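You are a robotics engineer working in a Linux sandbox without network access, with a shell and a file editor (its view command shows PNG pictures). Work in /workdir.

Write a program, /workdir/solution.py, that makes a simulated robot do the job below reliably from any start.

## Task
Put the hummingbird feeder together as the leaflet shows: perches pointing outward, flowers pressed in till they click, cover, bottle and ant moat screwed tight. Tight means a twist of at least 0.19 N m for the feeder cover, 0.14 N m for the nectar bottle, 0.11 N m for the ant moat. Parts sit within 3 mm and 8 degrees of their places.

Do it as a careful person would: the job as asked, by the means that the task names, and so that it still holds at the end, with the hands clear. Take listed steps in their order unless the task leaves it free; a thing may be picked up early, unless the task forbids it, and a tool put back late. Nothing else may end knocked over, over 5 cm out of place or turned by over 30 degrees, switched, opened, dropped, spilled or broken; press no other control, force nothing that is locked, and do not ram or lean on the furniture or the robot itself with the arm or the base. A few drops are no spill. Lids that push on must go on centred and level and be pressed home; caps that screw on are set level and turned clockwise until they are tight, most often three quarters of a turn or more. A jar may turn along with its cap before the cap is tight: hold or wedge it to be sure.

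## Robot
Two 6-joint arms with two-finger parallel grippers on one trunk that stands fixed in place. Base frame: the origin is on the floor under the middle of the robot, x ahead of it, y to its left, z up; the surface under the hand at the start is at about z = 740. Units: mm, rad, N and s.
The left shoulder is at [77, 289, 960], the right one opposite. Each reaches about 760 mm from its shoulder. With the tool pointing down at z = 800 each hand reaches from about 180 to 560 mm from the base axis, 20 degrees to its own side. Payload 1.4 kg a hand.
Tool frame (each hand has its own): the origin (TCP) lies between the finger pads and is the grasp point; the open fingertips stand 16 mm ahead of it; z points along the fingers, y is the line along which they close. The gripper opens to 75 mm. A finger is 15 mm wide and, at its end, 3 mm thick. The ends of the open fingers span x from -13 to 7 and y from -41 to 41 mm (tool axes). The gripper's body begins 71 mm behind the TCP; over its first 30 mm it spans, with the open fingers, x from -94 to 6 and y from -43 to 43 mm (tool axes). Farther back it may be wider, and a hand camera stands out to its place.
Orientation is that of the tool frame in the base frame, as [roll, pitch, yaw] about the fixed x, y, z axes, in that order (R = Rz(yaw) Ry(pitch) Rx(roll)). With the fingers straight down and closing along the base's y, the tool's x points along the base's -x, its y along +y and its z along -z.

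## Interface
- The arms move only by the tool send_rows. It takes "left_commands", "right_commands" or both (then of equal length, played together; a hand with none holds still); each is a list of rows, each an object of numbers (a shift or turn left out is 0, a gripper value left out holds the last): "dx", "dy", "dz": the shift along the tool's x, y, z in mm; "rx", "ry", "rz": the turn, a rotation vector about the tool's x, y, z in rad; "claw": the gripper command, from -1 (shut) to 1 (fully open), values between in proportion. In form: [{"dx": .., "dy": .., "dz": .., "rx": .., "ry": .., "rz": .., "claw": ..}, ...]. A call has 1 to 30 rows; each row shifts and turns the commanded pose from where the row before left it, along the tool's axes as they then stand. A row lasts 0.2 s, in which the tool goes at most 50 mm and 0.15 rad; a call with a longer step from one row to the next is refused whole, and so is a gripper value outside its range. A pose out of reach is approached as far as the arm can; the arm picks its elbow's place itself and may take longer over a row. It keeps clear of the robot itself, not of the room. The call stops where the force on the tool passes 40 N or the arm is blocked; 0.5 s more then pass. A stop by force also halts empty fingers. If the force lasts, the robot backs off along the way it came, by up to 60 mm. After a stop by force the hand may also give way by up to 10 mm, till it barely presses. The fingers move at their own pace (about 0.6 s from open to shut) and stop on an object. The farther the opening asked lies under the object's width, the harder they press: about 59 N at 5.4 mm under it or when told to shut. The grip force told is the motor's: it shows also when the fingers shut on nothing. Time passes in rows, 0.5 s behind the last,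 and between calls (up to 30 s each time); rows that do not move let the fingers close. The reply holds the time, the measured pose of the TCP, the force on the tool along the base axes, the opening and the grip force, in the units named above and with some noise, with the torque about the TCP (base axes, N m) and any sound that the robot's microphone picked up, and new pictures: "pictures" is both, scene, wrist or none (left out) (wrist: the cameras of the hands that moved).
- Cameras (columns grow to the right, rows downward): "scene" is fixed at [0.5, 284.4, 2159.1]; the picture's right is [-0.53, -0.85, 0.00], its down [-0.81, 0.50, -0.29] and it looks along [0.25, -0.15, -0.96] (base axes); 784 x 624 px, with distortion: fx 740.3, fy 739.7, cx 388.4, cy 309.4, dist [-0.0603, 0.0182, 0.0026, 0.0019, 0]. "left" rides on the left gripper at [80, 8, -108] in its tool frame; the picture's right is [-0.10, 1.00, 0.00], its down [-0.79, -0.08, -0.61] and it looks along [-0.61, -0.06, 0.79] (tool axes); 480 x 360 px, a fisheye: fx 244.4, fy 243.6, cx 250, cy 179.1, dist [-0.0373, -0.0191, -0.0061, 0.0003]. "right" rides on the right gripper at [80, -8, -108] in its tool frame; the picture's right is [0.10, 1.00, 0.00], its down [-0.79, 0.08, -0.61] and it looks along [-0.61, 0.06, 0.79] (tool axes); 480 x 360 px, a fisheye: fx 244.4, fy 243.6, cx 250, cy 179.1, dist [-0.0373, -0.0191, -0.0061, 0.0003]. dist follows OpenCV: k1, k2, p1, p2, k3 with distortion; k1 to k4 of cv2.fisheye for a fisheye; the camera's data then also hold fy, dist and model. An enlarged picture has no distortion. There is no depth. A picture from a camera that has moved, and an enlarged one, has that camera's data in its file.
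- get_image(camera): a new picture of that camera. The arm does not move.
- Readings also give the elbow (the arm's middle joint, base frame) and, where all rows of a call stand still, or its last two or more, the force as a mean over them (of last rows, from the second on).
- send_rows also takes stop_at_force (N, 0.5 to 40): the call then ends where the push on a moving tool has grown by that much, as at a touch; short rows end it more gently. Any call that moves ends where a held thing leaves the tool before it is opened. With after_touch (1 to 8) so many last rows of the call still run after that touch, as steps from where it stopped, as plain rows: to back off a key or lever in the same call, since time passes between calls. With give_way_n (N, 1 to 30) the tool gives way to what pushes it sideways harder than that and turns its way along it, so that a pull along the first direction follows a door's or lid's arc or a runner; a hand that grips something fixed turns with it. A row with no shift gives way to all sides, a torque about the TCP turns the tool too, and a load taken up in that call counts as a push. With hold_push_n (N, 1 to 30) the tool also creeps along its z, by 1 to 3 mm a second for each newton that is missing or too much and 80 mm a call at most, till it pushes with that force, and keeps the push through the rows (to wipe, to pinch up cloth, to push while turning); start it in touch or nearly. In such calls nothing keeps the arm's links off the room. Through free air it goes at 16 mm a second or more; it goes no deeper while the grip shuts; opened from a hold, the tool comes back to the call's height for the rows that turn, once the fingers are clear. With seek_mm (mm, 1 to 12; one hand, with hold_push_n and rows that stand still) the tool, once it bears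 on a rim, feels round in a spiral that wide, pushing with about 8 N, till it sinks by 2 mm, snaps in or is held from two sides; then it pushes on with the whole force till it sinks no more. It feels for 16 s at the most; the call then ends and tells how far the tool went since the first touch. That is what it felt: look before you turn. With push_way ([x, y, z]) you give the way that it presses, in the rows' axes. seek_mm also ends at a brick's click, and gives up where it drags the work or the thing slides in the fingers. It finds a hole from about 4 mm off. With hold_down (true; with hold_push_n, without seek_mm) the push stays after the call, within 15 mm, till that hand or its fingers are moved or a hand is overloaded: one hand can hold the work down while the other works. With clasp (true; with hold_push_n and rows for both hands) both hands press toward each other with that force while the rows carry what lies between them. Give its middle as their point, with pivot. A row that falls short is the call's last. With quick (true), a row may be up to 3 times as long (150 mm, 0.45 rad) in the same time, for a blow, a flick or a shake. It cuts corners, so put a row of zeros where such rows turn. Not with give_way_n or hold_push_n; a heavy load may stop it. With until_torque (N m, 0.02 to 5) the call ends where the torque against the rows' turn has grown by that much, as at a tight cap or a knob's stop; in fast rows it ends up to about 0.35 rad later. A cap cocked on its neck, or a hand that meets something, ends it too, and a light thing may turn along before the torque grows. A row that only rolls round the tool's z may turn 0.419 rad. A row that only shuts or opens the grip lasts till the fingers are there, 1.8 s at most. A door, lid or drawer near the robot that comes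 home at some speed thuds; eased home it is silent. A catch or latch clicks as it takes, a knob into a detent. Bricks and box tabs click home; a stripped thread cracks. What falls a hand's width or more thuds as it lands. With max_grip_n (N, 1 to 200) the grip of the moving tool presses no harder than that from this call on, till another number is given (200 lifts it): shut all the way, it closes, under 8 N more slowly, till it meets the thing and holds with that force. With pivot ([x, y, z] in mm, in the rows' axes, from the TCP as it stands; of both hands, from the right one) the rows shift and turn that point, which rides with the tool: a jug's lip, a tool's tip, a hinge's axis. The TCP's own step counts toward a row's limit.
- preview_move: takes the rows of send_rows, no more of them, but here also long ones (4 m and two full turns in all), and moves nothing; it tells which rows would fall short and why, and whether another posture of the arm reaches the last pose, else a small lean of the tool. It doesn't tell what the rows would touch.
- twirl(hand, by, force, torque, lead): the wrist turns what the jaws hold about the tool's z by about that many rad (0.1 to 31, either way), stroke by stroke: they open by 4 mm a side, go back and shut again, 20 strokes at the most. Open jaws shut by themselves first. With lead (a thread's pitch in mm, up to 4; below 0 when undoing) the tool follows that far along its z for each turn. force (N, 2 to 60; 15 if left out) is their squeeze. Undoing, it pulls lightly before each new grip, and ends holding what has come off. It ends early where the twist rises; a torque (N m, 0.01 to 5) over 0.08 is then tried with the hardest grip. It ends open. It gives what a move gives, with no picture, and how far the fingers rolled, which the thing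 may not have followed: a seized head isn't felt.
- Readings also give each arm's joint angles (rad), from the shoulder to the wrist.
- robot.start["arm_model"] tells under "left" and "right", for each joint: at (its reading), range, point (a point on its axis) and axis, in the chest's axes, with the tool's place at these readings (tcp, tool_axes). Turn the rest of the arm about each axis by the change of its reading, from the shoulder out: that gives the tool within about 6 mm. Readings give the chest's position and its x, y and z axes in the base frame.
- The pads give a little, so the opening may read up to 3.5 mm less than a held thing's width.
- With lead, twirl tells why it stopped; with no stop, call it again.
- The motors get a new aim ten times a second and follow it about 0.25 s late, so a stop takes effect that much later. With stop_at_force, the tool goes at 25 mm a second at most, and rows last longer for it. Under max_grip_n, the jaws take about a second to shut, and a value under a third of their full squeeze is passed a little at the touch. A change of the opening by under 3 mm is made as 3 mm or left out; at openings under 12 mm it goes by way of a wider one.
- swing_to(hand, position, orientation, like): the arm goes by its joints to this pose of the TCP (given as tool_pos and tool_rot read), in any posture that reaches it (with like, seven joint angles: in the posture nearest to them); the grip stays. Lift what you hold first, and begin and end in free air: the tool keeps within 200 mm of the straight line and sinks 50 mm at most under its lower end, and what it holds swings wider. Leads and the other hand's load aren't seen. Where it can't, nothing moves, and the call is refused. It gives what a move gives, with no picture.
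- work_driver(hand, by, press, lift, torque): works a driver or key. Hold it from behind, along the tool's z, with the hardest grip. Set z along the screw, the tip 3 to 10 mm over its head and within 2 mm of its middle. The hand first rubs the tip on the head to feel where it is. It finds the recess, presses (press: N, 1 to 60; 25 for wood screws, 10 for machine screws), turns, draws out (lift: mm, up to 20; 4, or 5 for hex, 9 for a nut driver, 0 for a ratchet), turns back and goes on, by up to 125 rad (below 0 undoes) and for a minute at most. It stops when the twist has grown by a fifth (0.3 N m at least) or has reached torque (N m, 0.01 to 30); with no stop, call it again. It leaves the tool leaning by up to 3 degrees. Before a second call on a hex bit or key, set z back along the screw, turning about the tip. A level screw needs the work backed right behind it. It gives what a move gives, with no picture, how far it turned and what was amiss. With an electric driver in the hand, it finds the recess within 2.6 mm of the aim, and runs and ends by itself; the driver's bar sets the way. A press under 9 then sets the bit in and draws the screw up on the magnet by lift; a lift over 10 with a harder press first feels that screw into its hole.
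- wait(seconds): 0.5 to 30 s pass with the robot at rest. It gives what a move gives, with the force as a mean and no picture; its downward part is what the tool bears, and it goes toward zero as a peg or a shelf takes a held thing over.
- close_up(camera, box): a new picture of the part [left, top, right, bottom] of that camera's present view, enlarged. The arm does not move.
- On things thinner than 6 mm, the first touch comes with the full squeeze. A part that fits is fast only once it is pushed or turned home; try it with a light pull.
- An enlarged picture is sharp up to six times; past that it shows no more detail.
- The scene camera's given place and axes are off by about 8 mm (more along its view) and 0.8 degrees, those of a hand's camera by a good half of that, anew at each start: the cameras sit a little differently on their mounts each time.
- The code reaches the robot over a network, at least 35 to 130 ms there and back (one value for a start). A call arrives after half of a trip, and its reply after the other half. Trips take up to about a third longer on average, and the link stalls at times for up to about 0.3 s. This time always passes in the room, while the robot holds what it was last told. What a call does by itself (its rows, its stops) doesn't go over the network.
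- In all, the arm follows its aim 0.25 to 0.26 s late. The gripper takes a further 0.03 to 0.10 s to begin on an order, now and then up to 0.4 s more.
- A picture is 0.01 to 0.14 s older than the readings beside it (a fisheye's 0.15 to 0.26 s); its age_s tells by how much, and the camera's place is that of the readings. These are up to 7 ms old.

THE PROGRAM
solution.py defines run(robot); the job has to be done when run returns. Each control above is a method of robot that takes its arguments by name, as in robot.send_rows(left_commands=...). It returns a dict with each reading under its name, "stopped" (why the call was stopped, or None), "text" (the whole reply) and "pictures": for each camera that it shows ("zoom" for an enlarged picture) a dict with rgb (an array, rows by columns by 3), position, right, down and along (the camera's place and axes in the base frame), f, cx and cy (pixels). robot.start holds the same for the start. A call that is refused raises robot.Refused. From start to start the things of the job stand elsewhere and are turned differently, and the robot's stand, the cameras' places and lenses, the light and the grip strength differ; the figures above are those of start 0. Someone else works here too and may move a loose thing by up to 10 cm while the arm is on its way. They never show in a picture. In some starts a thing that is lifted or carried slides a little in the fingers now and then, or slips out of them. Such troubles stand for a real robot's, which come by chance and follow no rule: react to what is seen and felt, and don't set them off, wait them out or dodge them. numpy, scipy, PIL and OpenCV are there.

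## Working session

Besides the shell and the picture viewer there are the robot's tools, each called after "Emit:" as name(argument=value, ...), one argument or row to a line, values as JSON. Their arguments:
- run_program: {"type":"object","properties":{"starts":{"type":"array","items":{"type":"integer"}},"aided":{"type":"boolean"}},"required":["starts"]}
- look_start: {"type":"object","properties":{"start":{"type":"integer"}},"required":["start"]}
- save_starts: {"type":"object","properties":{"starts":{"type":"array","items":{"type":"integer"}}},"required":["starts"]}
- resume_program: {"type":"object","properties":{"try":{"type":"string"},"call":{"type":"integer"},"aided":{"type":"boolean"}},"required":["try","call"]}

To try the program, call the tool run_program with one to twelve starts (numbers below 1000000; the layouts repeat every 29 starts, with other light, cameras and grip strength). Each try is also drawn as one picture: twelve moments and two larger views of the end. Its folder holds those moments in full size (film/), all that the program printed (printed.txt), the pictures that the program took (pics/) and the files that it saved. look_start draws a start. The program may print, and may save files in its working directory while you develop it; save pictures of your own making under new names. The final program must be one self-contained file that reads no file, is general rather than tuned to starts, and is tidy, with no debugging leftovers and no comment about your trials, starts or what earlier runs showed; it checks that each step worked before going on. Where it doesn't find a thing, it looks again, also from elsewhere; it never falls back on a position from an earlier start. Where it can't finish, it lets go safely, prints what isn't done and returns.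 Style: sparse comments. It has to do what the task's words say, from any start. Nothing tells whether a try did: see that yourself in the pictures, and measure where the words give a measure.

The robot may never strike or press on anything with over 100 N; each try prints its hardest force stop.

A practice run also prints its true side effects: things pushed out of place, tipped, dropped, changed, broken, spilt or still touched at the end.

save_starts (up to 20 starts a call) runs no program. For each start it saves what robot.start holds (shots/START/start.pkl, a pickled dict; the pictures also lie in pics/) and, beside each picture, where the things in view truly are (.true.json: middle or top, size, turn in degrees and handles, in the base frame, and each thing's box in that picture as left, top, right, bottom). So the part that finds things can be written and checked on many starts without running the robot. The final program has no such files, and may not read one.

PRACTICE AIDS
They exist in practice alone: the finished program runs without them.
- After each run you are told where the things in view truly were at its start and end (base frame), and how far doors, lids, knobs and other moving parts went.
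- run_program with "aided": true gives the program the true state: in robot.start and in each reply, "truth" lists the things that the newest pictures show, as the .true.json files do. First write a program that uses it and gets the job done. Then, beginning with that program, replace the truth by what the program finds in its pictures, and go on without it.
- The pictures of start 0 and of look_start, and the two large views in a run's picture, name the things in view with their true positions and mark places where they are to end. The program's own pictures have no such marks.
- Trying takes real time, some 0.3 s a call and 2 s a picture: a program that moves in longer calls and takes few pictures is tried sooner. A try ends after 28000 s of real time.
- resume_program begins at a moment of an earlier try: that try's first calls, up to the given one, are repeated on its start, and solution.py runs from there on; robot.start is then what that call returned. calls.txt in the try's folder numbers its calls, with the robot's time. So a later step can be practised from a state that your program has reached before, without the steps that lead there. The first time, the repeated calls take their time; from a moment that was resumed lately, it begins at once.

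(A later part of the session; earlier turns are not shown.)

Emit:
run_program(
  starts=[1],
)

```text
start 1: the program ran to its end; ended at 40 s after 54 calls; force stops 0; side effects: none; picture: runs/005_start1/film.png
truly, at the start (base frame, mm): feeder basin middle [540.0, -44.0, 754.0], turned -79.0 degrees; perch middle [387.0, 34.0, 746.0], turned -84.0 degrees; perch middle [340.0, 139.0, 746.0], turned -39.0 degrees; perch middle [581.0, 466.0, 746.0], turned 72.0 degrees; perch middle [328.0, -68.0, 746.0], turned 144.0 degrees; perch middle [621.0, 138.0, 746.0], turned 39.0 degrees; feeder cover middle [390.0, -247.0, 756.0], turned -70.0 degrees; feeding flower middle [368.0, 414.0, 750.0], turned -27.0 degrees; feeding flower middle [410.0, 189.0, 762.0], turned -44.0 degrees; feeding flower middle [408.0, -86.0, 750.0], turned -88.0 degrees; feeding flower middle [340.0, 260.0, 750.0], turned -147.0 degrees; feeding flower middle [522.0, -178.0, 750.0], turned 88.0 degrees; nectar bottle middle [694.0, -297.0, 768.0], turned 33.0 degrees; ant moat middle [502.0, -474.0, 762.0], turned -124.0 degrees; drying board middle [450.0, 240.0, 750.0], turned -90.0 degrees; bottle block middle [599.0, -362.0, 755.0], turned -83.0 degrees
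truly, at the end (base frame, mm): feeder basin middle [540.0, -44.0, 754.0], turned -79.0 degrees; perch middle [387.0, 34.0, 746.0], turned -84.0 degrees; perch middle [340.0, 139.0, 746.0], turned -39.0 degrees; perch middle [581.0, 466.0, 746.0], turned 72.0 degrees; perch middle [328.0, -68.0, 746.0], turned 144.0 degrees; perch middle [621.0, 138.0, 746.0], turned 39.0 degrees; feeder cover middle [390.0, -247.0, 756.0], turned -70.0 degrees; feeding flower middle [368.0, 414.0, 750.0], turned -27.0 degrees; feeding flower middle [410.0, 189.0, 762.0], turned -44.0 degrees; feeding flower middle [408.0, -86.0, 750.0], turned -88.0 degrees; feeding flower middle [340.0, 260.0, 750.0], turned -147.0 degrees; feeding flower middle [522.0, -178.0, 750.0], turned 88.0 degrees; nectar bottle middle [694.0, -297.0, 768.0], turned 33.0 degrees; ant moat middle [502.0, -474.0, 762.0], turned -124.0 degrees; bottle block middle [599.0, -362.0, 755.0], turned -83.0 degrees; drying board middle [450.0, 240.0, 750.0], turned -90.0 degrees
04] 74.9 0.1 None
dy-1 23.5 [ 326.2 -217.6  838.7] [0.43 0.17 0.09] [3.5, 1.5, -1.1] [-0.01, 0.03, -0.05] 74.9 0.0 None
dy-1 24.3 [ 326.5 -218.5  839.3] [0.43 0.11 0.09] [4.0, 2.8, -1.2] [-0.02, 0.0, -0.05] 74.9 0.1 None
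dz-1 25.1 [ 326.6 -219.2  839. ] [0.43 0.11 0.09] [2.7, 1.8, -1.4] [-0.02, 0.03, -0.06] 74.9 0.1 None
dz-1 25.8 [ 326.7 -219.5  839.8] [0.44 0.   0.09] [1.8, 1.8, -1.1] [0.01, -0.04, -0.03] 74.9 0.1 None
dz-1 26.6 [ 326.8 -219.3  840. ] [0.49 0.   0.09] [-0.5, 0.3, -3.3] [0.02, -0.01, -0.07] 74.9 0.1 None
dz-1 27.5 [ 328.  -219.6  841.1] [ 0.49 -0.06  0.09] [-0.2, 0.8, -2.2] [0.01, -0.02, -0.05] 74.9 0.0 None
dz-1 28.3 [ 327.4 -219.   842.4] [ 0.49 -0.06  0.21] [1.5, 1.0, -2.6] [0.02, -0.04, -0.05] 74.9 0.1 None
dz-1 29.0 [ 327.6 -219.5  842.8] [ 0.49 -0.23  0.09] [2.0, 0.7, -2.3] [0.0, 0.0, -0.1] 74.9 0.0 None
dz+1 29.8 [ 327.6 -219.2  842.7] [ 0.49 -0.23  0.21] [0.0, 0.3, -1.7] [0.0, -0.05, -0.06] 74.9 0.2 None
dz+1 30.5 [ 326.7 -219.9  841.9] [ 0.49 -0.11  0.09] [4.2, 1.7, -0.1] [0.0, -0.01, -0.01] 74.9 0.1 None
dz+1 31.3 [ 326.7 -219.7  841.7] [0.49 0.   0.09] [-1.2, 0.5, -1.4] [-0.02, 0.01, -0.01] 74.9 0.1 None
dz+1 32.1 [ 326.8 -219.6  841.4] [0.49 0.   0.21] [-0.3, 0.1, 0.1] [0.01, 0.04, -0.05] 74.9 0.1 None
dz+1 32.8 [ 326.9 -220.   841. ] [ 0.49 -0.11  0.09] [-0.2, 0.6, 1.3] [0.0, 0.03, -0.03] 74.9 0.0 None
dz+1 33.6 [ 326.7 -219.7  840.4] [ 0.49 -0.11  0.09] [-0.9, 0.1, 2.3] [0.0, 0.04, -0.02] 74.9 0.1 None
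dz+1 34.3 [ 326.8 -219.4  839.2] [ 0.49 -0.11  0.21] [-2.7, -0.2, 2.4] [0.02, 0.05, -0.03] 74.9 0.1 None
dz+1 35.1 [ 327.4 -220.1  838.5] [ 0.49 -0.23  0.09] [0.2, 0.8, 1.3] [-0.02, 0.03, -0.07] 74.9 0.1 None
wait 37.6 [ 327.3 -220.2  838.3] [ 0.49 -0.23  0.09] [-0.7, 0.6, 1.9] [-0.02, 0.02, -0.04] 74.9 0.1 None
1.67 times; it has an f, cx and cy of its own dict_keys(['stopped', 'text', '1.67 times; it has an f, cx and cy of its own', 'pictures'])
claw 38.9 [ 327.1 -219.7  838.3] [ 0.49 -0.11  0.21] [0.5, 0.1, 2.1] [0.02, 0.0, -0.05] 18.7 0.1 None
claw 39.9 [ 327.  -220.3  838.2] [ 0.49 -0.11  0.21] [0.5, 0.4, 2.0] [-0.02, 0.05, -0.03] 0.0 41.3 None
{'stopped': None, 'text': 'right hand would fall short: row 1 (row 1: joint 4 at its end (1 is at the shoulder); short by 192.0 mm and 0.0 rad; no clear posture reaches the last pose from here)', 'right hand would fall short': 'row 1 (row 1: joint 4 at its end (1 is at the shoulder); short by 192.0 mm and 0.0 rad; no clear posture reaches the last pose from here)', 'pictures': {}}
```

```bash
cd /workdir; head -52 runs/005_start1/printed.txt; ls runs/005_start1/pics; cat runs/005_start1/pics/002*.json
```

```text
/workdir/runs/005_start1 True 2
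['Refused', 'start']
start 0.0 [ 329.2 -218.4  959.2] [ 0.49 -0.23  0.61] [-0.6, 0.5, 0.9] [0.02, 0.03, 0.01] 74.9 0.1 None
zero 0.8 [ 329.2 -218.4  959.2] [ 0.49 -0.23  0.61] [-0.3, 0.3, 0.1] [-0.01, 0.01, 0.0] 74.9 0.0 None
time_s: 0.8
left_tool_pos: [272.0, 440.8, 987.4]
left_tool_rot: [3.136, -0.009, -3.131]
left_wrist_force: [1.0, 0.2, 0.4]
left_mean force: [0.12, 0.01, 0.01]
left_moment: [0.0, 0.0, -0.01]
left_gripper_width: 74.9
left_finger_force: 0.1
left_joint angles: [-0.499, 0.082, 0.0, 1.712, 1.353, 1.58, -0.49]
left_elbow: [96.1, 320.0, 1223.0]
right_tool_pos: [329.2, -218.4, 959.2]
right_tool_rot: [3.133, 0.004, -3.131]
right_wrist_force: [-0.3, 0.3, 0.1]
right_mean force: [-0.16, -0.09, -0.18]
right_moment: [-0.01, 0.01, 0.0]
right_gripper_width: 74.9
right_finger_force: 0.0
right_joint angles: [0.251, 0.194, 0.0, 1.693, 1.248, 1.564, 0.243]
right_elbow: [129.1, -282.1, 1218.9]
right joints allow a turn about the tool's z of: [1.92, -2.443]
chest position: [-0.1, 0.1, 960.0]
chest axes: [[1.0, 0.0, 0.0], [0.0, 1.0, 0.0], [0.0, 0.0, 1.0]]
dict_keys(['stopped', 'text', 'time_s', 'left_tool_pos', 'left_tool_rot', 'left_wrist_force', 'left_mean force', 'left_moment', 'left_gripper_width', 'left_finger_force', 'left_joint angles', 'left_elbow', 'right_tool_pos', 'right_tool_rot', 'right_wrist_force', 'right_mean force', 'right_moment', 'right_gripper_width', 'right_finger_force', 'right_joint angles', 'right_elbow', "right joints allow a turn about the tool's z of", 'chest position', 'chest axes', 'pictures'])
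dz40 1.5 [ 323.6 -218.7  923. ] [0.2  0.98 0.72] [-0.5, -0.9, 1.5] [0.01, 0.02, 0.01] 74.9 0.0 None
dz40 2.3 [ 323.8 -218.9  881.9] [0.2  1.09 0.72] [-1.1, 0.0, 2.1] [0.0, 0.04, -0.01] 74.9 0.1 None
dz40 3.0 [ 323.7 -216.8  841.6] [0.2  1.09 1.01] [-0.1, -1.0, 1.5] [0.0, 0.02, 0.07] 74.9 0.1 None
dx-1 3.8 [ 328.8 -216.3  839.1] [0.49 0.   0.89] [-4.5, -1.7, 0.5] [0.02, 0.0, 0.01] 74.9 0.1 None
dx-1 4.6 [ 330.2 -216.3  838.6] [0.49 0.   0.78] [-5.0, -1.6, 1.4] [0.05, 0.07, 0.02] 74.9 0.0 None
dx-1 5.3 [ 330.3 -216.6  838.3] [0.49 0.   0.78] [-5.4, -0.8, 0.4] [0.02, 0.0, 0.02] 74.9 0.0 None
dx-1 6.1 [ 332.6 -216.2  839. ] [ 0.49 -0.23  0.72] [-3.7, -1.6, 0.5] [-0.02, 0.0, 0.03] 74.9 0.0 None
dx-1 6.8 [ 333.8 -217.1  839.3] [ 0.49 -0.28  0.49] [-5.1, -1.6, 0.3] [0.0, -0.01, -0.01] 74.9 0.0 None
dx-1 7.6 [ 334.9 -216.9  839.7] [ 0.49 -0.4   0.49] [-4.2, -0.8, 0.9] [0.02, 0.0, -0.01] 74.9 0.1 None
dx+1 8.3 [ 334.9 -216.9  839.7] [ 0.49 -0.4   0.49] [-3.9, 0.0, 0.0] [0.01, 0.01, -0.02] 74.9 0.0 None
dx+1 9.1 [ 333.3 -217.5  839.1] [ 0.49 -0.17  0.49] [2.4, 2.0, -1.7] [-0.01, -0.01, -0.03] 74.9 0.0 None
dx+1 9.8 [ 333.2 -217.6  839.1] [ 0.49 -0.17  0.49] [3.4, 1.3, -0.7] [0.02, 0.01, -0.02] 74.9 0.0 None
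dx+1 10.6 [ 331.7 -217.4  838.2] [0.49 0.   0.49] [3.4, 2.7, -0.6] [-0.01, -0.01, -0.04] 74.9 0.0 None
dx+1 11.3 [ 330.9 -217.7  838.7] [0.38 0.   0.61] [4.2, 1.1, -1.3] [0.0, 0.02, 0.03] 74.9 0.0 None
dx+1 12.1 [ 329.4 -218.   839.1] [0.38 0.06 0.61] [4.3, 1.5, -1.7] [0.02, 0.03, 0.01] 74.9 0.0 None
dx+1 12.9 [ 328.4 -218.   838.5] [0.38 0.23 0.61] [3.8, 1.2, -2.0] [0.0, 0.04, -0.02] 74.9 0.1 None
dx+1 13.6 [ 326.8 -218.4  838.1] [0.38 0.29 0.61] [5.2, 1.0, -0.7] [0.04, 0.07, 0.01] 74.9 0.0 None
dy+1 14.4 [ 326.6 -217.9  838.5] [0.38 0.23 0.66] [2.4, 1.2, -1.5] [-0.03, 0.02, 0.01] 74.9 0.2 None
dy+1 15.1 [ 326.2 -217.   838.6] [0.43 0.23 0.89] [3.1, -0.5, -1.5] [-0.01, 0.04, -0.01] 74.9 0.2 None
dy+1 15.9 [ 326.  -215.8  838.6] [0.43 0.18 1.06] [3.7, 0.0, -1.6] [0.0, 0.06, 0.07] 74.9 0.1 None
dy+1 16.7 [ 326.5 -214.5  839. ] [0.43 0.12 1.06] [-1.4, -1.3, -1.4] [-0.02, 0.0, 0.06] 74.9 0.0 None
dy+1 17.5 [ 325.9 -213.4  838.8] [0.49 0.12 1.06] [-0.6, 0.3, -2.2] [0.01, 0.01, 0.05] 74.9 0.1 None
dy+1 18.2 [ 327.  -212.2  839.5] [ 0.49 -0.11  1.07] [-1.6, -0.8, -0.9] [0.0, 0.0, 0.05] 74.9 0.0 None
dy-1 19.0 [ 327.  -212.2  839.4] [ 0.49 -0.11  1.07] [0.9, 0.0, 0.1] [-0.02, 0.05, 0.06] 74.9 0.0 None
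dy-1 19.8 [ 327.3 -213.4  839.2] [ 0.49 -0.11  0.84] [-0.1, 0.6, -0.3] [0.02, 0.0, 0.01] 74.9 0.1 None
000_left.json
000_left.png
000_right.json
000_right.png
000_scene.json
000_scene.png
055_right.json
055_right.png
056_zoom.json
056_zoom.png
058_zoom.json
058_zoom.png
060_zoom.json
060_zoom.pngcat: 'runs/005_start1/pics/002*.json': No such file or directory
```

View /workdir/runs/005_start1/pics/055_right.png

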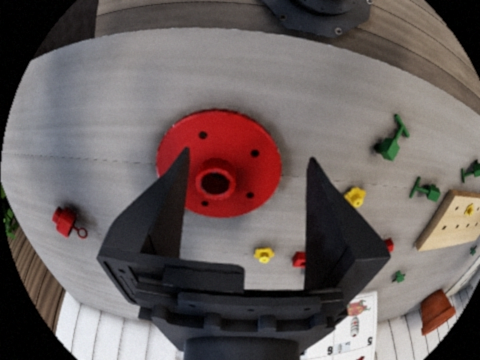

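View /workdir/runs/005_start1/pics/056_zoom.png

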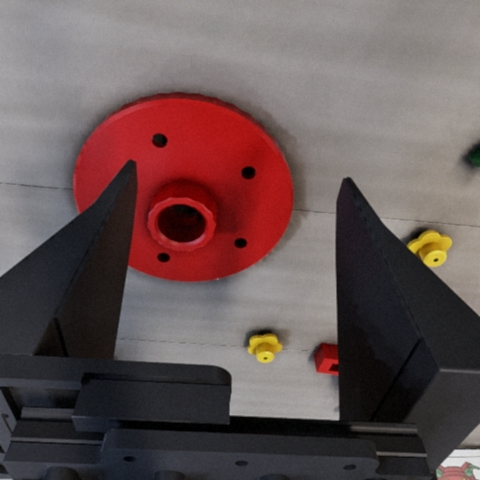

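View /workdir/runs/005_start1/pics/058_zoom.png

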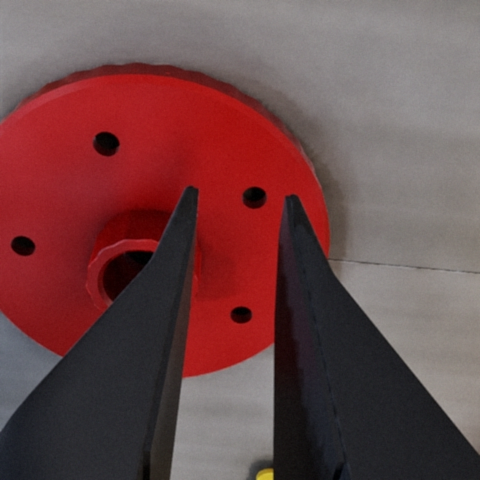

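View /workdir/runs/005_start1/film.png

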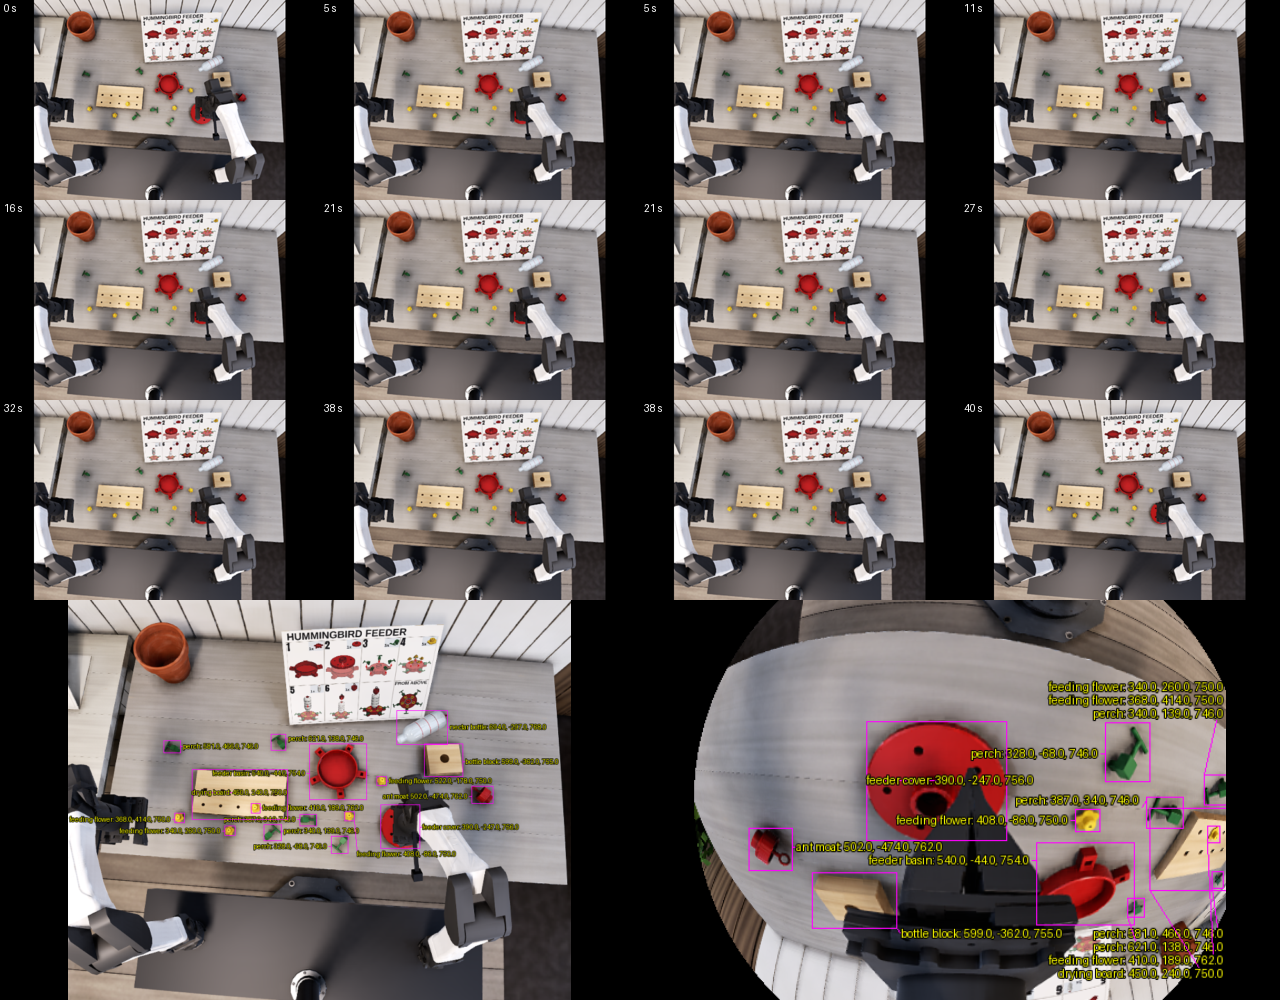

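```bash
cd /workdir; cat runs/005_start1/pics/05[568]*.json; ls runs/005_start1/film; python3 -c "
from PIL import Image;import glob
for f in sorted(glob.glob('runs/005_start1/film/*.png')+glob.glob('runs/005_start1/film/*.jpg')): print(f,Image.open(f).size)"
```

```text
{"position": [246.7, -228.4, 947.1], "right": [-0.0986, 0.9951, 0.0093], "down": [0.7849, 0.0721, 0.6153], "along": [0.6117, 0.0679, -0.7882], "f": 244.4, "cx": 250.0, "cy": 179.1, "fy": 243.6, "dist": [-0.0373, -0.0191, -0.0061, 0.0003], "model": "fisheye", "age_s": 0.197}{"position": [246.7, -228.4, 947.1], "right": [-0.0986, 0.9951, 0.0093], "down": [0.7849, 0.0721, 0.6153], "along": [0.6117, 0.0679, -0.7882], "f": 408.1, "cx": 239.8, "cy": 215.4, "age_s": 0.214}{"position": [246.5, -228.0, 947.2], "right": [-0.1003, 0.9949, 0.0093], "down": [0.7851, 0.0734, 0.615], "along": [0.6112, 0.069, -0.7884], "f": 680.3, "cx": 239.8, "cy": 268.3, "age_s": 0.224}00_0s.png
01_5s.png
02_5s.png
03_11s.png
04_16s.png
05_21s.png
06_21s.png
07_27s.png
08_32s.png
09_38s.png
10_38s.png
11_40s.png
runs/005_start1/film/00_0s.png (640, 400)
runs/005_start1/film/01_5s.png (640, 400)
runs/005_start1/film/02_5s.png (640, 400)
runs/005_start1/film/03_11s.png (640, 400)
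runs/005_start1/film/04_16s.png (640, 400)
runs/005_start1/film/05_21s.png (640, 400)
runs/005_start1/film/06_21s.png (640, 400)
runs/005_start1/film/07_27s.png (640, 400)
runs/005_start1/film/08_32s.png (640, 400)
runs/005_start1/film/09_38s.png (640, 400)
runs/005_start1/film/10_38s.png (640, 400)
runs/005_start1/film/11_40s.png (640, 400)
```

```bash
cd /workdir; cat > kin0.py <<'E'
import pickle,numpy as np
from scipy.spatial.transform import Rotation as Ro
np.set_printoptions(precision=2,suppress=True,linewidth=150)
acc={'left':[],'right':[]}
for s in range(30):
    st=pickle.load(open(f'shots/{s}/start.pkl','rb'))
    for h in acc:
        m=st['arm_model'][h]; idx=[0,1,3,4,5,6]
        q=np.array(m['at'])[idx]; P=np.array(m['point'])[idx]; A=np.array(m['axis'])[idx]; A/=np.linalg.norm(A,axis=1)[:,None]
        tcp=np.array(m['tcp']); X=np.array(m['tool_axes'])
        pts=np.vstack([P,tcp]); ax=np.vstack([A,X])
        for i in range(6):
            R=Ro.from_rotvec(-ax[i]*(q[i]-(np.pi/2 if i==4 else 0))).as_matrix()
            pts[i+1:]=(pts[i+1:]-pts[i])@R.T+pts[i]; ax[i+1:]=ax[i+1:]@R.T
        acc[h].append(np.vstack([pts,ax]))
    if s<8: print(st['chest position'],st['chest axes'])
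for h in acc:
    a=np.array(acc[h]); print(h); print(np.hstack([a.mean(0),a.std(0)]))
E
python3 kin0.py
python3 - <<'E'
from PIL import Image
W=Image.new('RGB',(392*5,312*4))
for i,s in enumerate([2,3,4,5,6,7,8,9,10,12,13,15,16,18,20,22,23,25,27,28]):
    W.paste(Image.open(f'/workdir/shots/{s}/pics/000_scene.png').resize((392,312),Image.LANCZOS),((i%5)*392,(i//5)*312))
W.save('/workdir/pics/m.png')
E
```

```text
[0.0, 0.2, 960.0] [[1.0, 0.0, 0.0], [0.0, 1.0, 0.0], [0.0, 0.0, 1.0]]
[-0.1, 0.1, 960.0] [[1.0, 0.0, 0.0], [0.0, 1.0, 0.0], [0.0, 0.0, 1.0]]
[0.0, 0.1, 959.9] [[1.0, 0.0, 0.0], [0.0, 1.0, 0.0], [0.0, 0.0, 1.0]]
[0.1, -0.1, 960.1] [[1.0, 0.0, 0.0], [0.0, 1.0, 0.0], [0.0, 0.0, 1.0]]
[0.2, 0.1, 959.8] [[1.0, 0.0, 0.0], [0.0, 1.0, 0.0], [0.0, 0.0, 1.0]]
[0.0, -0.3, 959.9] [[1.0, 0.0, 0.0], [0.0, 1.0, 0.0], [0.0, 0.0, 1.0]]
[0.1, -0.0, 959.9] [[1.0, 0.0, 0.0], [0.0, 1.0, 0.0], [0.0, 0.0, 1.0]]
[0.0, -0.1, 960.0] [[1.0, 0.0, 0.0], [0.0, 1.0, 0.0], [0.0, 0.0, 1.0]]
left
[[ 60.   300.   -40.9    0.     0.     0.  ]
 [ 80.   299.97  -0.     0.03   0.03   0.  ]
 [ 80.   299.98 264.     0.03   0.03   0.03]
 [ 20.   299.98 509.     0.06   0.04   0.06]
 [-19.5  300.01 583.     0.07   0.03   0.06]
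 [ 20.   300.01 618.3    0.08   0.03   0.06]
 [ 64.   300.   749.3    0.08   0.04   0.05]
 [  0.     0.    -1.     0.     0.     0.  ]
 [  0.     1.     0.     0.     0.     0.  ]
 [  0.     1.    -0.     0.     0.     0.  ]
 [  0.     1.     0.     0.     0.     0.  ]
 [ -1.     0.     0.     0.     0.     0.  ]
 [ -0.     0.    -1.     0.     0.     0.  ]
 [  1.    -0.    -0.     0.     0.     0.  ]
 [  0.     1.     0.     0.     0.     0.  ]
 [  0.    -0.     1.     0.     0.     0.  ]]
right
[[  60.   -300.    -40.9     0.      0.      0.  ]
 [  80.   -299.97   -0.      0.03    0.02    0.  ]
 [  80.   -299.98  264.      0.03    0.03    0.03]
 [  19.99 -299.97  509.      0.05    0.03    0.05]
 [ -19.51 -300.    583.      0.06    0.02    0.07]
 [  19.99 -300.01  618.3     0.06    0.03    0.06]
 [  63.99 -300.01  749.3     0.08    0.04    0.05]
 [   0.      0.      1.      0.      0.      0.  ]
 [  -0.      1.      0.      0.      0.      0.  ]
 [  -0.      1.      0.      0.      0.      0.  ]
 [  -0.      1.     -0.      0.      0.      0.  ]
 [   1.      0.      0.      0.      0.      0.  ]
 [  -0.     -0.      1.      0.      0.      0.  ]
 [   1.      0.      0.      0.      0.      0.  ]
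 [  -0.      1.      0.      0.      0.      0.  ]
 [  -0.     -0.      1.      0.      0.      0.  ]]
```

View /workdir/pics/m.png

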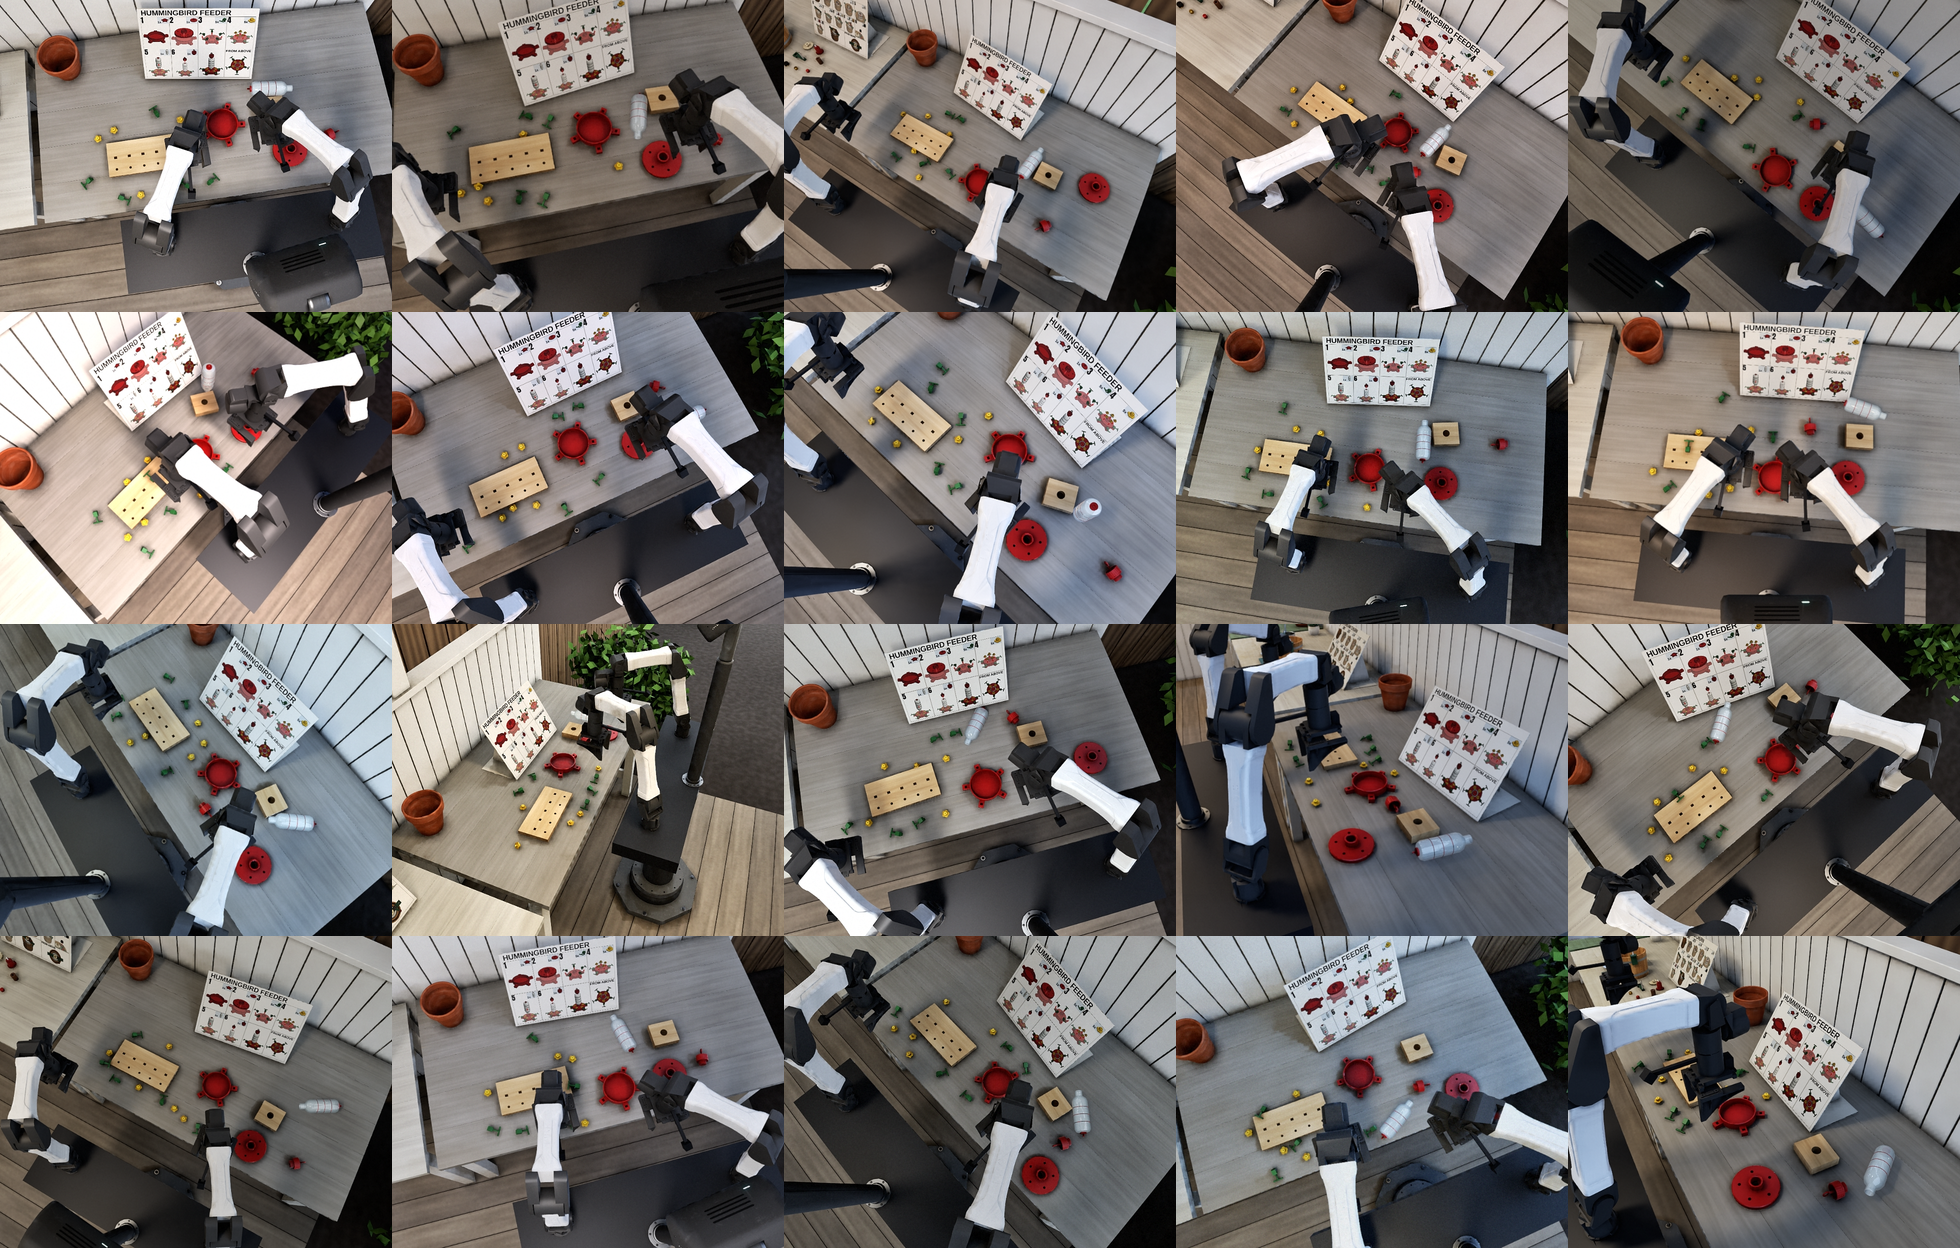

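```bash
mkdir -p /workdir/dev; cd /workdir/dev; cat > base.py <<'E'
import numpy as np, cv2, pickle
from scipy.spatial.transform import Rotation
np.set_printoptions(precision=2,suppress=True,linewidth=170)
SIDE={'left':1.0,'right':-1.0}
LO=np.array([-2.583,-1.535,0.30,-1.535,-1.535,-2.059]); HI=np.array([2.583,2.059,3.05,1.535,1.535,2.059])
def unit(v): v=np.asarray(v,float); return v/np.linalg.norm(v,axis=-1,keepdims=True)
def rot(v): return cv2.Rodrigues(np.asarray(v,float).reshape(3))[0]
def rotvec(R): return Rotation.from_matrix(R).as_rotvec()
def rx(a): return rot([a,0,0])
def ry(a): return rot([0,a,0])
def rz(a): return rot([0,0,a])
def frame(R=np.eye(3),p=(0,0,0)):
    T=np.eye(4); T[:3,:3]=R; T[:3,3]=p; return T
def inv(T): return frame(T[:3,:3].T,-T[:3,:3].T@T[:3,3])
def shift(x=0,y=0,z=0): return frame(p=(x,y,z))
def apply(T,P): return np.asarray(P,float)@T[:3,:3].T+T[:3,3]
DOWN=np.diag([-1.,1,-1])
def down(p,yaw=0,pitch=0): return frame(rz(yaw)@ry(-pitch)@DOWN,p)
def links(h,q):
    T=frame(rz(q[0]),(60,300*SIDE[h],960)); out=[T]
    for R,p in ((ry(q[1]),(20,0,0)),(ry(q[2]),(0,0,264)),(ry(q[3]),(-60,0,245)),(rx(q[4]),(0,0,74)),(rz(q[5]),(0,0,35.3)),(np.eye(3),(44,0,131))):
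        T=T@frame(R,p); out.append(T)
    return out
def fk(h,q): return links(h,q)[-1]
def joints(h,a):
    s=SIDE[h]; return np.array([-s*a[0],a[1],a[3],a[4],-s*(a[5]-np.pi/2),-s*a[6]])
def ik(h,T):
    w=T[:3,3]-44*T[:3,0]-166.3*T[:3,2]-[60,300*SIDE[h],960]
    q0=np.arctan2(w[1],w[0]); R=rz(-q0)@T[:3,:3]
    a=-np.arcsin(np.clip(R[1,2],-1,1)); phi=np.arctan2(R[0,2],R[2,2])%(2*np.pi); b=np.arctan2(R[1,0],R[1,1])
    u=np.hypot(w[0],w[1])-20-74*np.sin(phi); v=w[2]-74*np.cos(phi)
    l1,l2,off=264,np.hypot(60,245),np.arctan2(60,245)
    c=(u*u+v*v-l1*l1-l2*l2)/(2*l1*l2)
    if abs(c)>1: return None
    e=np.arccos(c); q1=np.arctan2(u,v)-np.arctan2(l2*np.sin(e),l1+l2*c); q2=e+off
    q=np.array([q0,q1,q2,phi-q1-q2,a,b])
    return q if np.all(q>LO) and np.all(q<HI) else None
def reading(r,h): return frame(Rotation.from_euler('xyz',r[h+'_tool_rot']).as_matrix(),r[h+'_tool_pos'])
def campose(p): return frame(np.array([p['right'],p['down'],p['along']]).T,p['position'])
def project(p,P):
    P=np.atleast_2d(P); x,y,z=P.T
    if p.get('model')=='fisheye':
        r=np.hypot(x,y)+1e-9; t=np.arctan2(r,z); k=p['dist']; d=t*(1+k[0]*t**2+k[1]*t**4+k[2]*t**6+k[3]*t**8)/r; x,y=x*d,y*d
    else:
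        x,y=x/z,y/z
        if 'dist' in p:
            k=p['dist']; r=x*x+y*y; g=1+k[0]*r+k[1]*r*r
            x,y=x*g+2*k[2]*x*y+k[3]*(r+2*x*x),y*g+k[2]*(r+2*y*y)+2*k[3]*x*y
    return np.c_[p['f']*x+p['cx'],p.get('fy',p['f'])*y+p['cy']]
class Bot:
    def __init__(s,robot):
        s.robot=robot; s.r=robot.start; s.cmd={h:reading(s.r,h) for h in SIDE}; s.log=[]
        s.cams={c:p for c,p in robot.start['pictures'].items()}
        s.mount={h:inv(reading(s.r,h))@campose(s.cams[h]) for h in SIDE if h in s.cams}
    def T(s,h): return reading(s.r,h)
    def q(s,h): return joints(h,s.r[h+'_joint angles'])
    def rows(s,h,path,claw=None,**kw):
        rows=[]; A=s.cmd[h]
        for B in path:
            D=inv(A)@B; rows.append(dict(zip(('dx','dy','dz','rx','ry','rz'),map(float,[*D[:3,3],*rotvec(D[:3,:3])])))); A=B
        if claw is not None: rows[0]['claw']=claw
        for i in range(0,len(rows),30):
            s.r=s.robot.send_rows(**{h+'_commands':rows[i:i+30]},**kw)
            if s.r['stopped']: print('STOP',s.r['stopped']); s.cmd[h]=s.T(h); return s.r
        s.cmd[h]=A; return s.r
    def line(s,h,B,step=35,turn=0.12,**kw):
        A=s.cmd[h]; v=rotvec(A[:3,:3].T@B[:3,:3]); d=B[:3,3]-A[:3,3]
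        n=int(max(np.linalg.norm(d)/step,np.linalg.norm(v)/turn))+1
        return s.rows(h,[frame(A[:3,:3]@rot(v*t),A[:3,3]+d*t) for t in np.arange(1,n+1)/n],**kw)
    def jmove(s,h,B,**kw):
        a,b=ik(h,s.cmd[h]),ik(h,B)
        if a is None or b is None: print('NOIK',a,b); return None
        n=1
        while True:
            path=[s.cmd[h]]+[fk(h,a+(b-a)*t) for t in np.arange(1,n+1)/n]
            if all(np.linalg.norm(A[:3,3]-C[:3,3])<40 and np.linalg.norm(rotvec(A[:3,:3].T@C[:3,:3]))<0.14 for A,C in zip(path,path[1:])): break
            n+=1
        return s.rows(h,path[1:],**kw)
    def claw(s,h,w,**kw): return s.rows(h,[s.cmd[h]],claw=w/37.5-1,**kw)
    def zoom(s,c,P,rad,tag=''):
        C=s.T(c)@s.mount[c] if c in SIDE else campose(s.cams[c])
        Pc=apply(inv(C),P); p=s.cams[c]; u=project(p,Pc)[0]; k=rad/np.linalg.norm(Pc)*p['f']
        H,W=p['rgb'].shape[:2]
        box=[int(max(0,u[0]-k)),int(max(0,u[1]-k)),int(min(W,u[0]+k)),int(min(H,u[1]+k))]
        if box[2]-box[0]<10 or box[3]-box[1]<10: return None
        r=s.robot.close_up(camera=c,box=box); z=r['pictures']['zoom']
        s.log.append(dict(tag=tag,cam=c,pic=z,r={k:v for k,v in s.r.items() if k!='pictures'},truth=r.get('truth'),box=box)); return z
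    def full(s,c,tag=''):
        r=s.robot.get_image(camera=c); z=r['pictures'][c]
        s.log.append(dict(tag=tag,cam=c,pic=z,r={k:v for k,v in s.r.items() if k!='pictures'},truth=r.get('truth'))); return z
    def save(s): pickle.dump(s.log,open('log.pkl','wb'))
def look_pose(b,h,P,dist,yaw,pitch,aim=(20,0,16)):
    c=b.mount[h][:3,3]; t=c+unit(np.array(aim)-c)*dist
    T=down((0,0,0),yaw,pitch); T[:3,3]=np.array(P)-T[:3,:3]@t; return T
E
python3 - <<'E'
from base import *
st=pickle.load(open('../shots/0/start.pkl','rb'))
for h in SIDE:
    q=joints(h,st[h+'_joint angles']); print(q,ik(h,reading(st,h))); print(inv(fk(h,q))@reading(st,h))
    print(inv(reading(st,h))@campose(st['pictures'][h]))
print(st['pictures'].keys())
import json
for s in range(29):
    th={}
    for c in ('scene','left','right'):
        for t in json.load(open(f'../shots/{s}/pics/000_{c}.true.json'))['things']: th[(t['name'],tuple(t['centre']))]=t
    d={}
    for (n,c),t in th.items():
        if 'b'==n[0] or 'dry' in n: continue
        d.setdefault(n.split()[-1],[]).append(int(min(np.hypot(c[0]-60,c[1]-300),np.hypot(c[0]-60,c[1]+300))))
    print(s,{k:sorted(v) for k,v in sorted(d.items())})
E
```

```text
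[-0.58  0.34  1.43  1.37  0.   -0.57] [-0.58  0.33  1.43  1.37  0.   -0.57]
[[ 1.    0.   -0.   -0.17]
 [-0.    1.   -0.   -0.18]
 [ 0.    0.    1.   -0.3 ]
 [ 0.    0.    0.    1.  ]]
[[  -0.1    -0.79   -0.61   78.62]
 [   1.     -0.08   -0.06    7.45]
 [   0.     -0.61    0.79 -108.06]
 [   0.      0.      0.      1.  ]]
[ 0.53  0.26  1.53  1.35 -0.01  0.52] [ 0.53  0.26  1.53  1.35 -0.01  0.52]
[[ 1.   -0.   -0.   -0.4 ]
 [ 0.    1.   -0.   -0.11]
 [ 0.    0.    1.   -0.35]
 [ 0.    0.    0.    1.  ]]
[[   0.1    -0.79   -0.61   79.56]
 [   1.      0.08    0.06   -7.58]
 [   0.     -0.61    0.79 -109.13]
 [   0.      0.      0.      1.  ]]
dict_keys(['scene', 'right', 'left'])
0 {'basin': [482], 'bottle': [484], 'cover': [272], 'flower': [227, 289, 424, 479, 507], 'moat': [505], 'perch': [197, 280, 298, 380, 509]}
1 {'basin': [544], 'bottle': [634], 'cover': [334], 'flower': [282, 328, 367, 408, 477], 'moat': [475], 'perch': [322, 354, 421, 546, 583]}
2 {'basin': [491], 'bottle': [541], 'cover': [296], 'flower': [204, 261, 473, 477, 477], 'moat': [326], 'perch': [229, 230, 291, 374, 505]}
3 {'basin': [570], 'bottle': [525], 'cover': [356], 'flower': [322, 380, 391, 424, 523], 'moat': [384], 'perch': [299, 306, 575, 594, 605]}
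4 {'basin': [429], 'bottle': [574], 'cover': [664], 'flower': [319, 371, 507, 545, 550], 'moat': [374], 'perch': [303, 370, 449, 618, 637]}
5 {'basin': [507], 'bottle': [599], 'cover': [350], 'flower': [267, 311, 464, 474, 514], 'moat': [465], 'perch': [246, 333, 374, 384, 613]}
6 {'basin': [353], 'bottle': [334], 'cover': [255], 'flower': [429, 434, 435, 487, 570], 'moat': [546], 'perch': [202, 210, 319, 331, 537]}
7 {'basin': [408], 'bottle': [569], 'cover': [360], 'flower': [253, 369, 417, 497, 501], 'moat': [420], 'perch': [294, 313, 343, 434, 551]}
8 {'basin': [501], 'bottle': [397], 'cover': [343], 'flower': [293, 311, 314, 518, 538], 'moat': [533], 'perch': [293, 318, 350, 596, 624]}
9 {'basin': [565], 'bottle': [488], 'cover': [312], 'flower': [251, 266, 391, 443, 578], 'moat': [473], 'perch': [345, 400, 487, 490, 576]}
10 {'basin': [437], 'bottle': [564], 'cover': [392], 'flower': [321, 323, 477, 510, 527], 'moat': [568], 'perch': [243, 295, 315, 412, 624]}
11 {'basin': [514], 'bottle': [459], 'cover': [318], 'flower': [234, 276, 285, 437, 439], 'moat': [266], 'perch': [188, 261, 279, 383, 509]}
12 {'basin': [429], 'bottle': [615], 'cover': [350], 'flower': [245, 298, 349, 472, 531], 'moat': [567], 'perch': [270, 308, 413, 549, 625]}
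13 {'basin': [504], 'bottle': [574], 'cover': [361], 'flower': [264, 319, 413, 485, 515], 'moat': [439], 'perch': [301, 357, 439, 540, 608]}
14 {'basin': [476], 'bottle': [488], 'cover': [284], 'flower': [299, 329, 375, 378, 499], 'moat': [436], 'perch': [312, 371, 432, 477, 599]}
15 {'basin': [569], 'bottle': [527], 'cover': [383], 'flower': [298, 314, 419, 504, 535], 'moat': [452], 'perch': [308, 353, 406, 598, 607]}
16 {'basin': [478], 'bottle': [698], 'cover': [406], 'flower': [336, 406, 533, 552, 570], 'moat': [654], 'perch': [311, 316, 453, 637, 661]}
17 {'basin': [524], 'bottle': [366], 'cover': [396], 'flower': [331, 394, 503, 568, 622], 'moat': [428], 'perch': [288, 390, 418, 578, 606]}
18 {'basin': [478], 'bottle': [507], 'cover': [325], 'flower': [272, 331, 427, 471, 572], 'moat': [527], 'perch': [250, 300, 524, 532, 563]}
19 {'basin': [460], 'bottle': [416], 'cover': [383], 'flower': [307, 356, 411, 485, 533], 'moat': [367], 'perch': [235, 268, 319, 515, 588]}
20 {'basin': [355], 'bottle': [622], 'cover': [325], 'flower': [328, 438, 482, 494, 528], 'moat': [470], 'perch': [258, 260, 379, 461, 605]}
21 {'basin': [513], 'bottle': [342], 'cover': [355], 'flower': [296, 345, 357, 370, 454], 'moat': [617], 'perch': [258, 261, 326, 601, 654]}
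22 {'basin': [612], 'bottle': [691], 'cover': [395], 'flower': [396, 441, 454, 495, 621], 'moat': [448], 'perch': [384, 423, 442, 443, 607]}
23 {'basin': [504], 'bottle': [657], 'cover': [431], 'flower': [360, 422, 551, 607, 618], 'moat': [463], 'perch': [344, 356, 417, 493, 707]}
24 {'basin': [544], 'bottle': [620], 'cover': [310], 'flower': [236, 316, 317, 341, 505], 'moat': [350], 'perch': [267, 353, 405, 474, 542]}
25 {'basin': [533], 'bottle': [589], 'cover': [323], 'flower': [287, 357, 362, 569, 605], 'moat': [452], 'perch': [337, 405, 444, 622, 649]}
26 {'basin': [508], 'bottle': [564], 'cover': [351], 'flower': [327, 368, 533, 557, 588], 'moat': [654], 'perch': [300, 309, 372, 504, 514]}
27 {'basin': [598], 'bottle': [443], 'cover': [379], 'flower': [323, 358, 427, 567, 586], 'moat': [480], 'perch': [361, 389, 392, 417, 590]}
28 {'basin': [498], 'bottle': [686], 'cover': [360], 'flower': [293, 298, 442, 526, 628], 'moat': [539], 'perch': [249, 362, 376, 397, 586]}
```

```bash
cd /workdir; cat > solution.py <<'E'
import sys; sys.path.insert(0,'/workdir/dev')
from base import *
def run(robot):
    b=Bot(robot); d=np.radians
    jobs=[('right','moat',(502,-474,762),45,230),('right','cover',(390,-247,756),80,230),('right','flower',(408,-86,750),22,200),('right','perch',(328,-68,746),35,200),
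          ('right','basin',(540,-44,754),105,280),('right','bottle',(694,-297,768),105,300),('left','flower',(340,260,750),22,200),('left','perch',(340,139,746),35,200),('left','board',(450,240,760),150,300)]
    b.jmove('left',down((250,480,980)))
    for h,tag,P,rad,dist in jobs:
        if h=='left' and tag=='flower': b.jmove('right',down((250,-480,980)))
        az=np.arctan2(P[1]-300*SIDE[h],P[0]-60)
        for yaw,pitch in ((-100,10),(-55,35),(0,40),(0,10),(0,-25),(55,35),(100,10)):
            T=look_pose(b,h,P,dist,az+d(yaw),d(pitch))
            cam=(T@b.mount[h])[:3,3]
            if ik(h,T) is None or T[2,3]<800 or cam[2]<810: print('skip',tag,yaw,pitch,T[:3,3],cam); continue
            U=b.cmd[h].copy(); U[2,3]=max(U[2,3],860)
            if ik(h,U) is not None: b.line(h,U)
            b.jmove(h,T); b.rows(h,[T])
            b.full(h,tag); b.zoom(h,P,rad+15,tag)
    b.save()
E
```

```text
(no output)
```

Emit:
run_program(
  starts=[1],
  aided=true,
)

```text
start 1: the program ran to its end; ended at 192 s after 231 calls; force stops 0; side effects: none; picture: runs/006_start1/film.png
truly, at the start (base frame, mm): feeder basin middle [540.0, -44.0, 754.0], turned -79.0 degrees; perch middle [387.0, 34.0, 746.0], turned -84.0 degrees; perch middle [340.0, 139.0, 746.0], turned -39.0 degrees; perch middle [581.0, 466.0, 746.0], turned 72.0 degrees; perch middle [328.0, -68.0, 746.0], turned 144.0 degrees; perch middle [621.0, 138.0, 746.0], turned 39.0 degrees; feeder cover middle [390.0, -247.0, 756.0], turned -70.0 degrees; feeding flower middle [368.0, 414.0, 750.0], turned -27.0 degrees; feeding flower middle [410.0, 189.0, 762.0], turned -44.0 degrees; feeding flower middle [408.0, -86.0, 750.0], turned -88.0 degrees; feeding flower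 middle [340.0, 260.0, 750.0], turned -147.0 degrees; feeding flower middle [522.0, -178.0, 750.0], turned 88.0 degrees; nectar bottle middle [694.0, -297.0, 768.0], turned 33.0 degrees; ant moat middle [502.0, -474.0, 762.0], turned -124.0 degrees; drying board middle [450.0, 240.0, 750.0], turned -90.0 degrees; bottle block middle [599.0, -362.0, 755.0], turned -83.0 degrees
truly, at the end (base frame, mm): feeder basin middle [540.0, -44.0, 754.0], turned -79.0 degrees; perch middle [387.0, 34.0, 746.0], turned -84.0 degrees; perch middle [337.0, 139.0, 746.0], turned -35.0 degrees; perch middle [581.0, 466.0, 746.0], turned 72.0 degrees; perch middle [328.0, -68.0, 746.0], turned 144.0 degrees; perch middle [621.0, 138.0, 746.0], turned 39.0 degrees; feeder cover middle [390.0, -247.0, 756.0], turned -70.0 degrees; feeding flower middle [368.0, 414.0, 750.0], turned -27.0 degrees; feeding flower middle [410.0, 189.0, 762.0], turned -44.0 degrees; feeding flower middle [408.0, -86.0, 750.0], turned -88.0 degrees; feeding flower middle [340.0, 260.0, 750.0], turned -147.0 degrees; feeding flower middle [522.0, -178.0, 750.0], turned 88.0 degrees; nectar bottle middle [694.0, -297.0, 768.0], turned 33.0 degrees; ant moat middle [546.0, -496.0, 763.0], turned -147.0 degrees; drying board middle [450.0, 240.0, 750.0], turned -90.0 degrees; bottle block middle [599.0, -362.0, 755.0], turned -83.0 degrees
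skip moat 0 -25 [ 522.28 -487.16  858.6 ] [ 494.69 -484.26  991.65]
skip cover 0 -25 [ 414.15 -248.    852.6 ] [ 388.94 -259.55  985.65]
skip flower 0 40 [ 366.91 -115.06  799.99] [ 258.44 -190.45  832.  ]
skip flower 0 -25 [430.21 -76.13 816.65] [411.32 -96.44 949.7 ]
skip perch 0 40 [ 292.14 -103.31  795.99] [ 197.27 -195.23  828.  ]
skip perch 0 -25 [348.32 -54.67 812.65] [332.96 -77.77 945.7 ]
skip basin -100 10 [512.67  15.65 887.24] [475.16 106.72 980.89]
skip basin 0 -25 [563.84 -39.76 900.53] [ 543.74  -58.87 1033.58]
skip basin 100 10 [586.08 -90.7  887.24] [ 652.47 -163.45  980.89]
skip bottle -100 10 [ 698.57 -219.81  917.44] [ 707.87 -121.76 1011.1 ]
skip bottle -55 35 [ 610.34 -193.5   870.96] [530.04 -92.79 914.34]
skip bottle 0 10 [ 617.19 -305.9   917.44] [ 519.01 -313.77 1011.1 ]
skip bottle 0 -25 [ 716.8  -305.43  934.5 ] [ 690.11 -312.96 1067.55]
skip bottle 55 35 [ 625.36 -411.02  870.96] [ 558.19 -520.92  914.34]
skip bottle 100 10 [ 716.11 -371.1   917.44] [ 740.91 -466.42 1011.1 ]
skip perch 0 40 [297.43 168.29 796.82] [189.21 241.17 828.6 ]
skip board 0 -25 [474.72 247.2  927.93] [ 450.23  260.32 1059.31]
```

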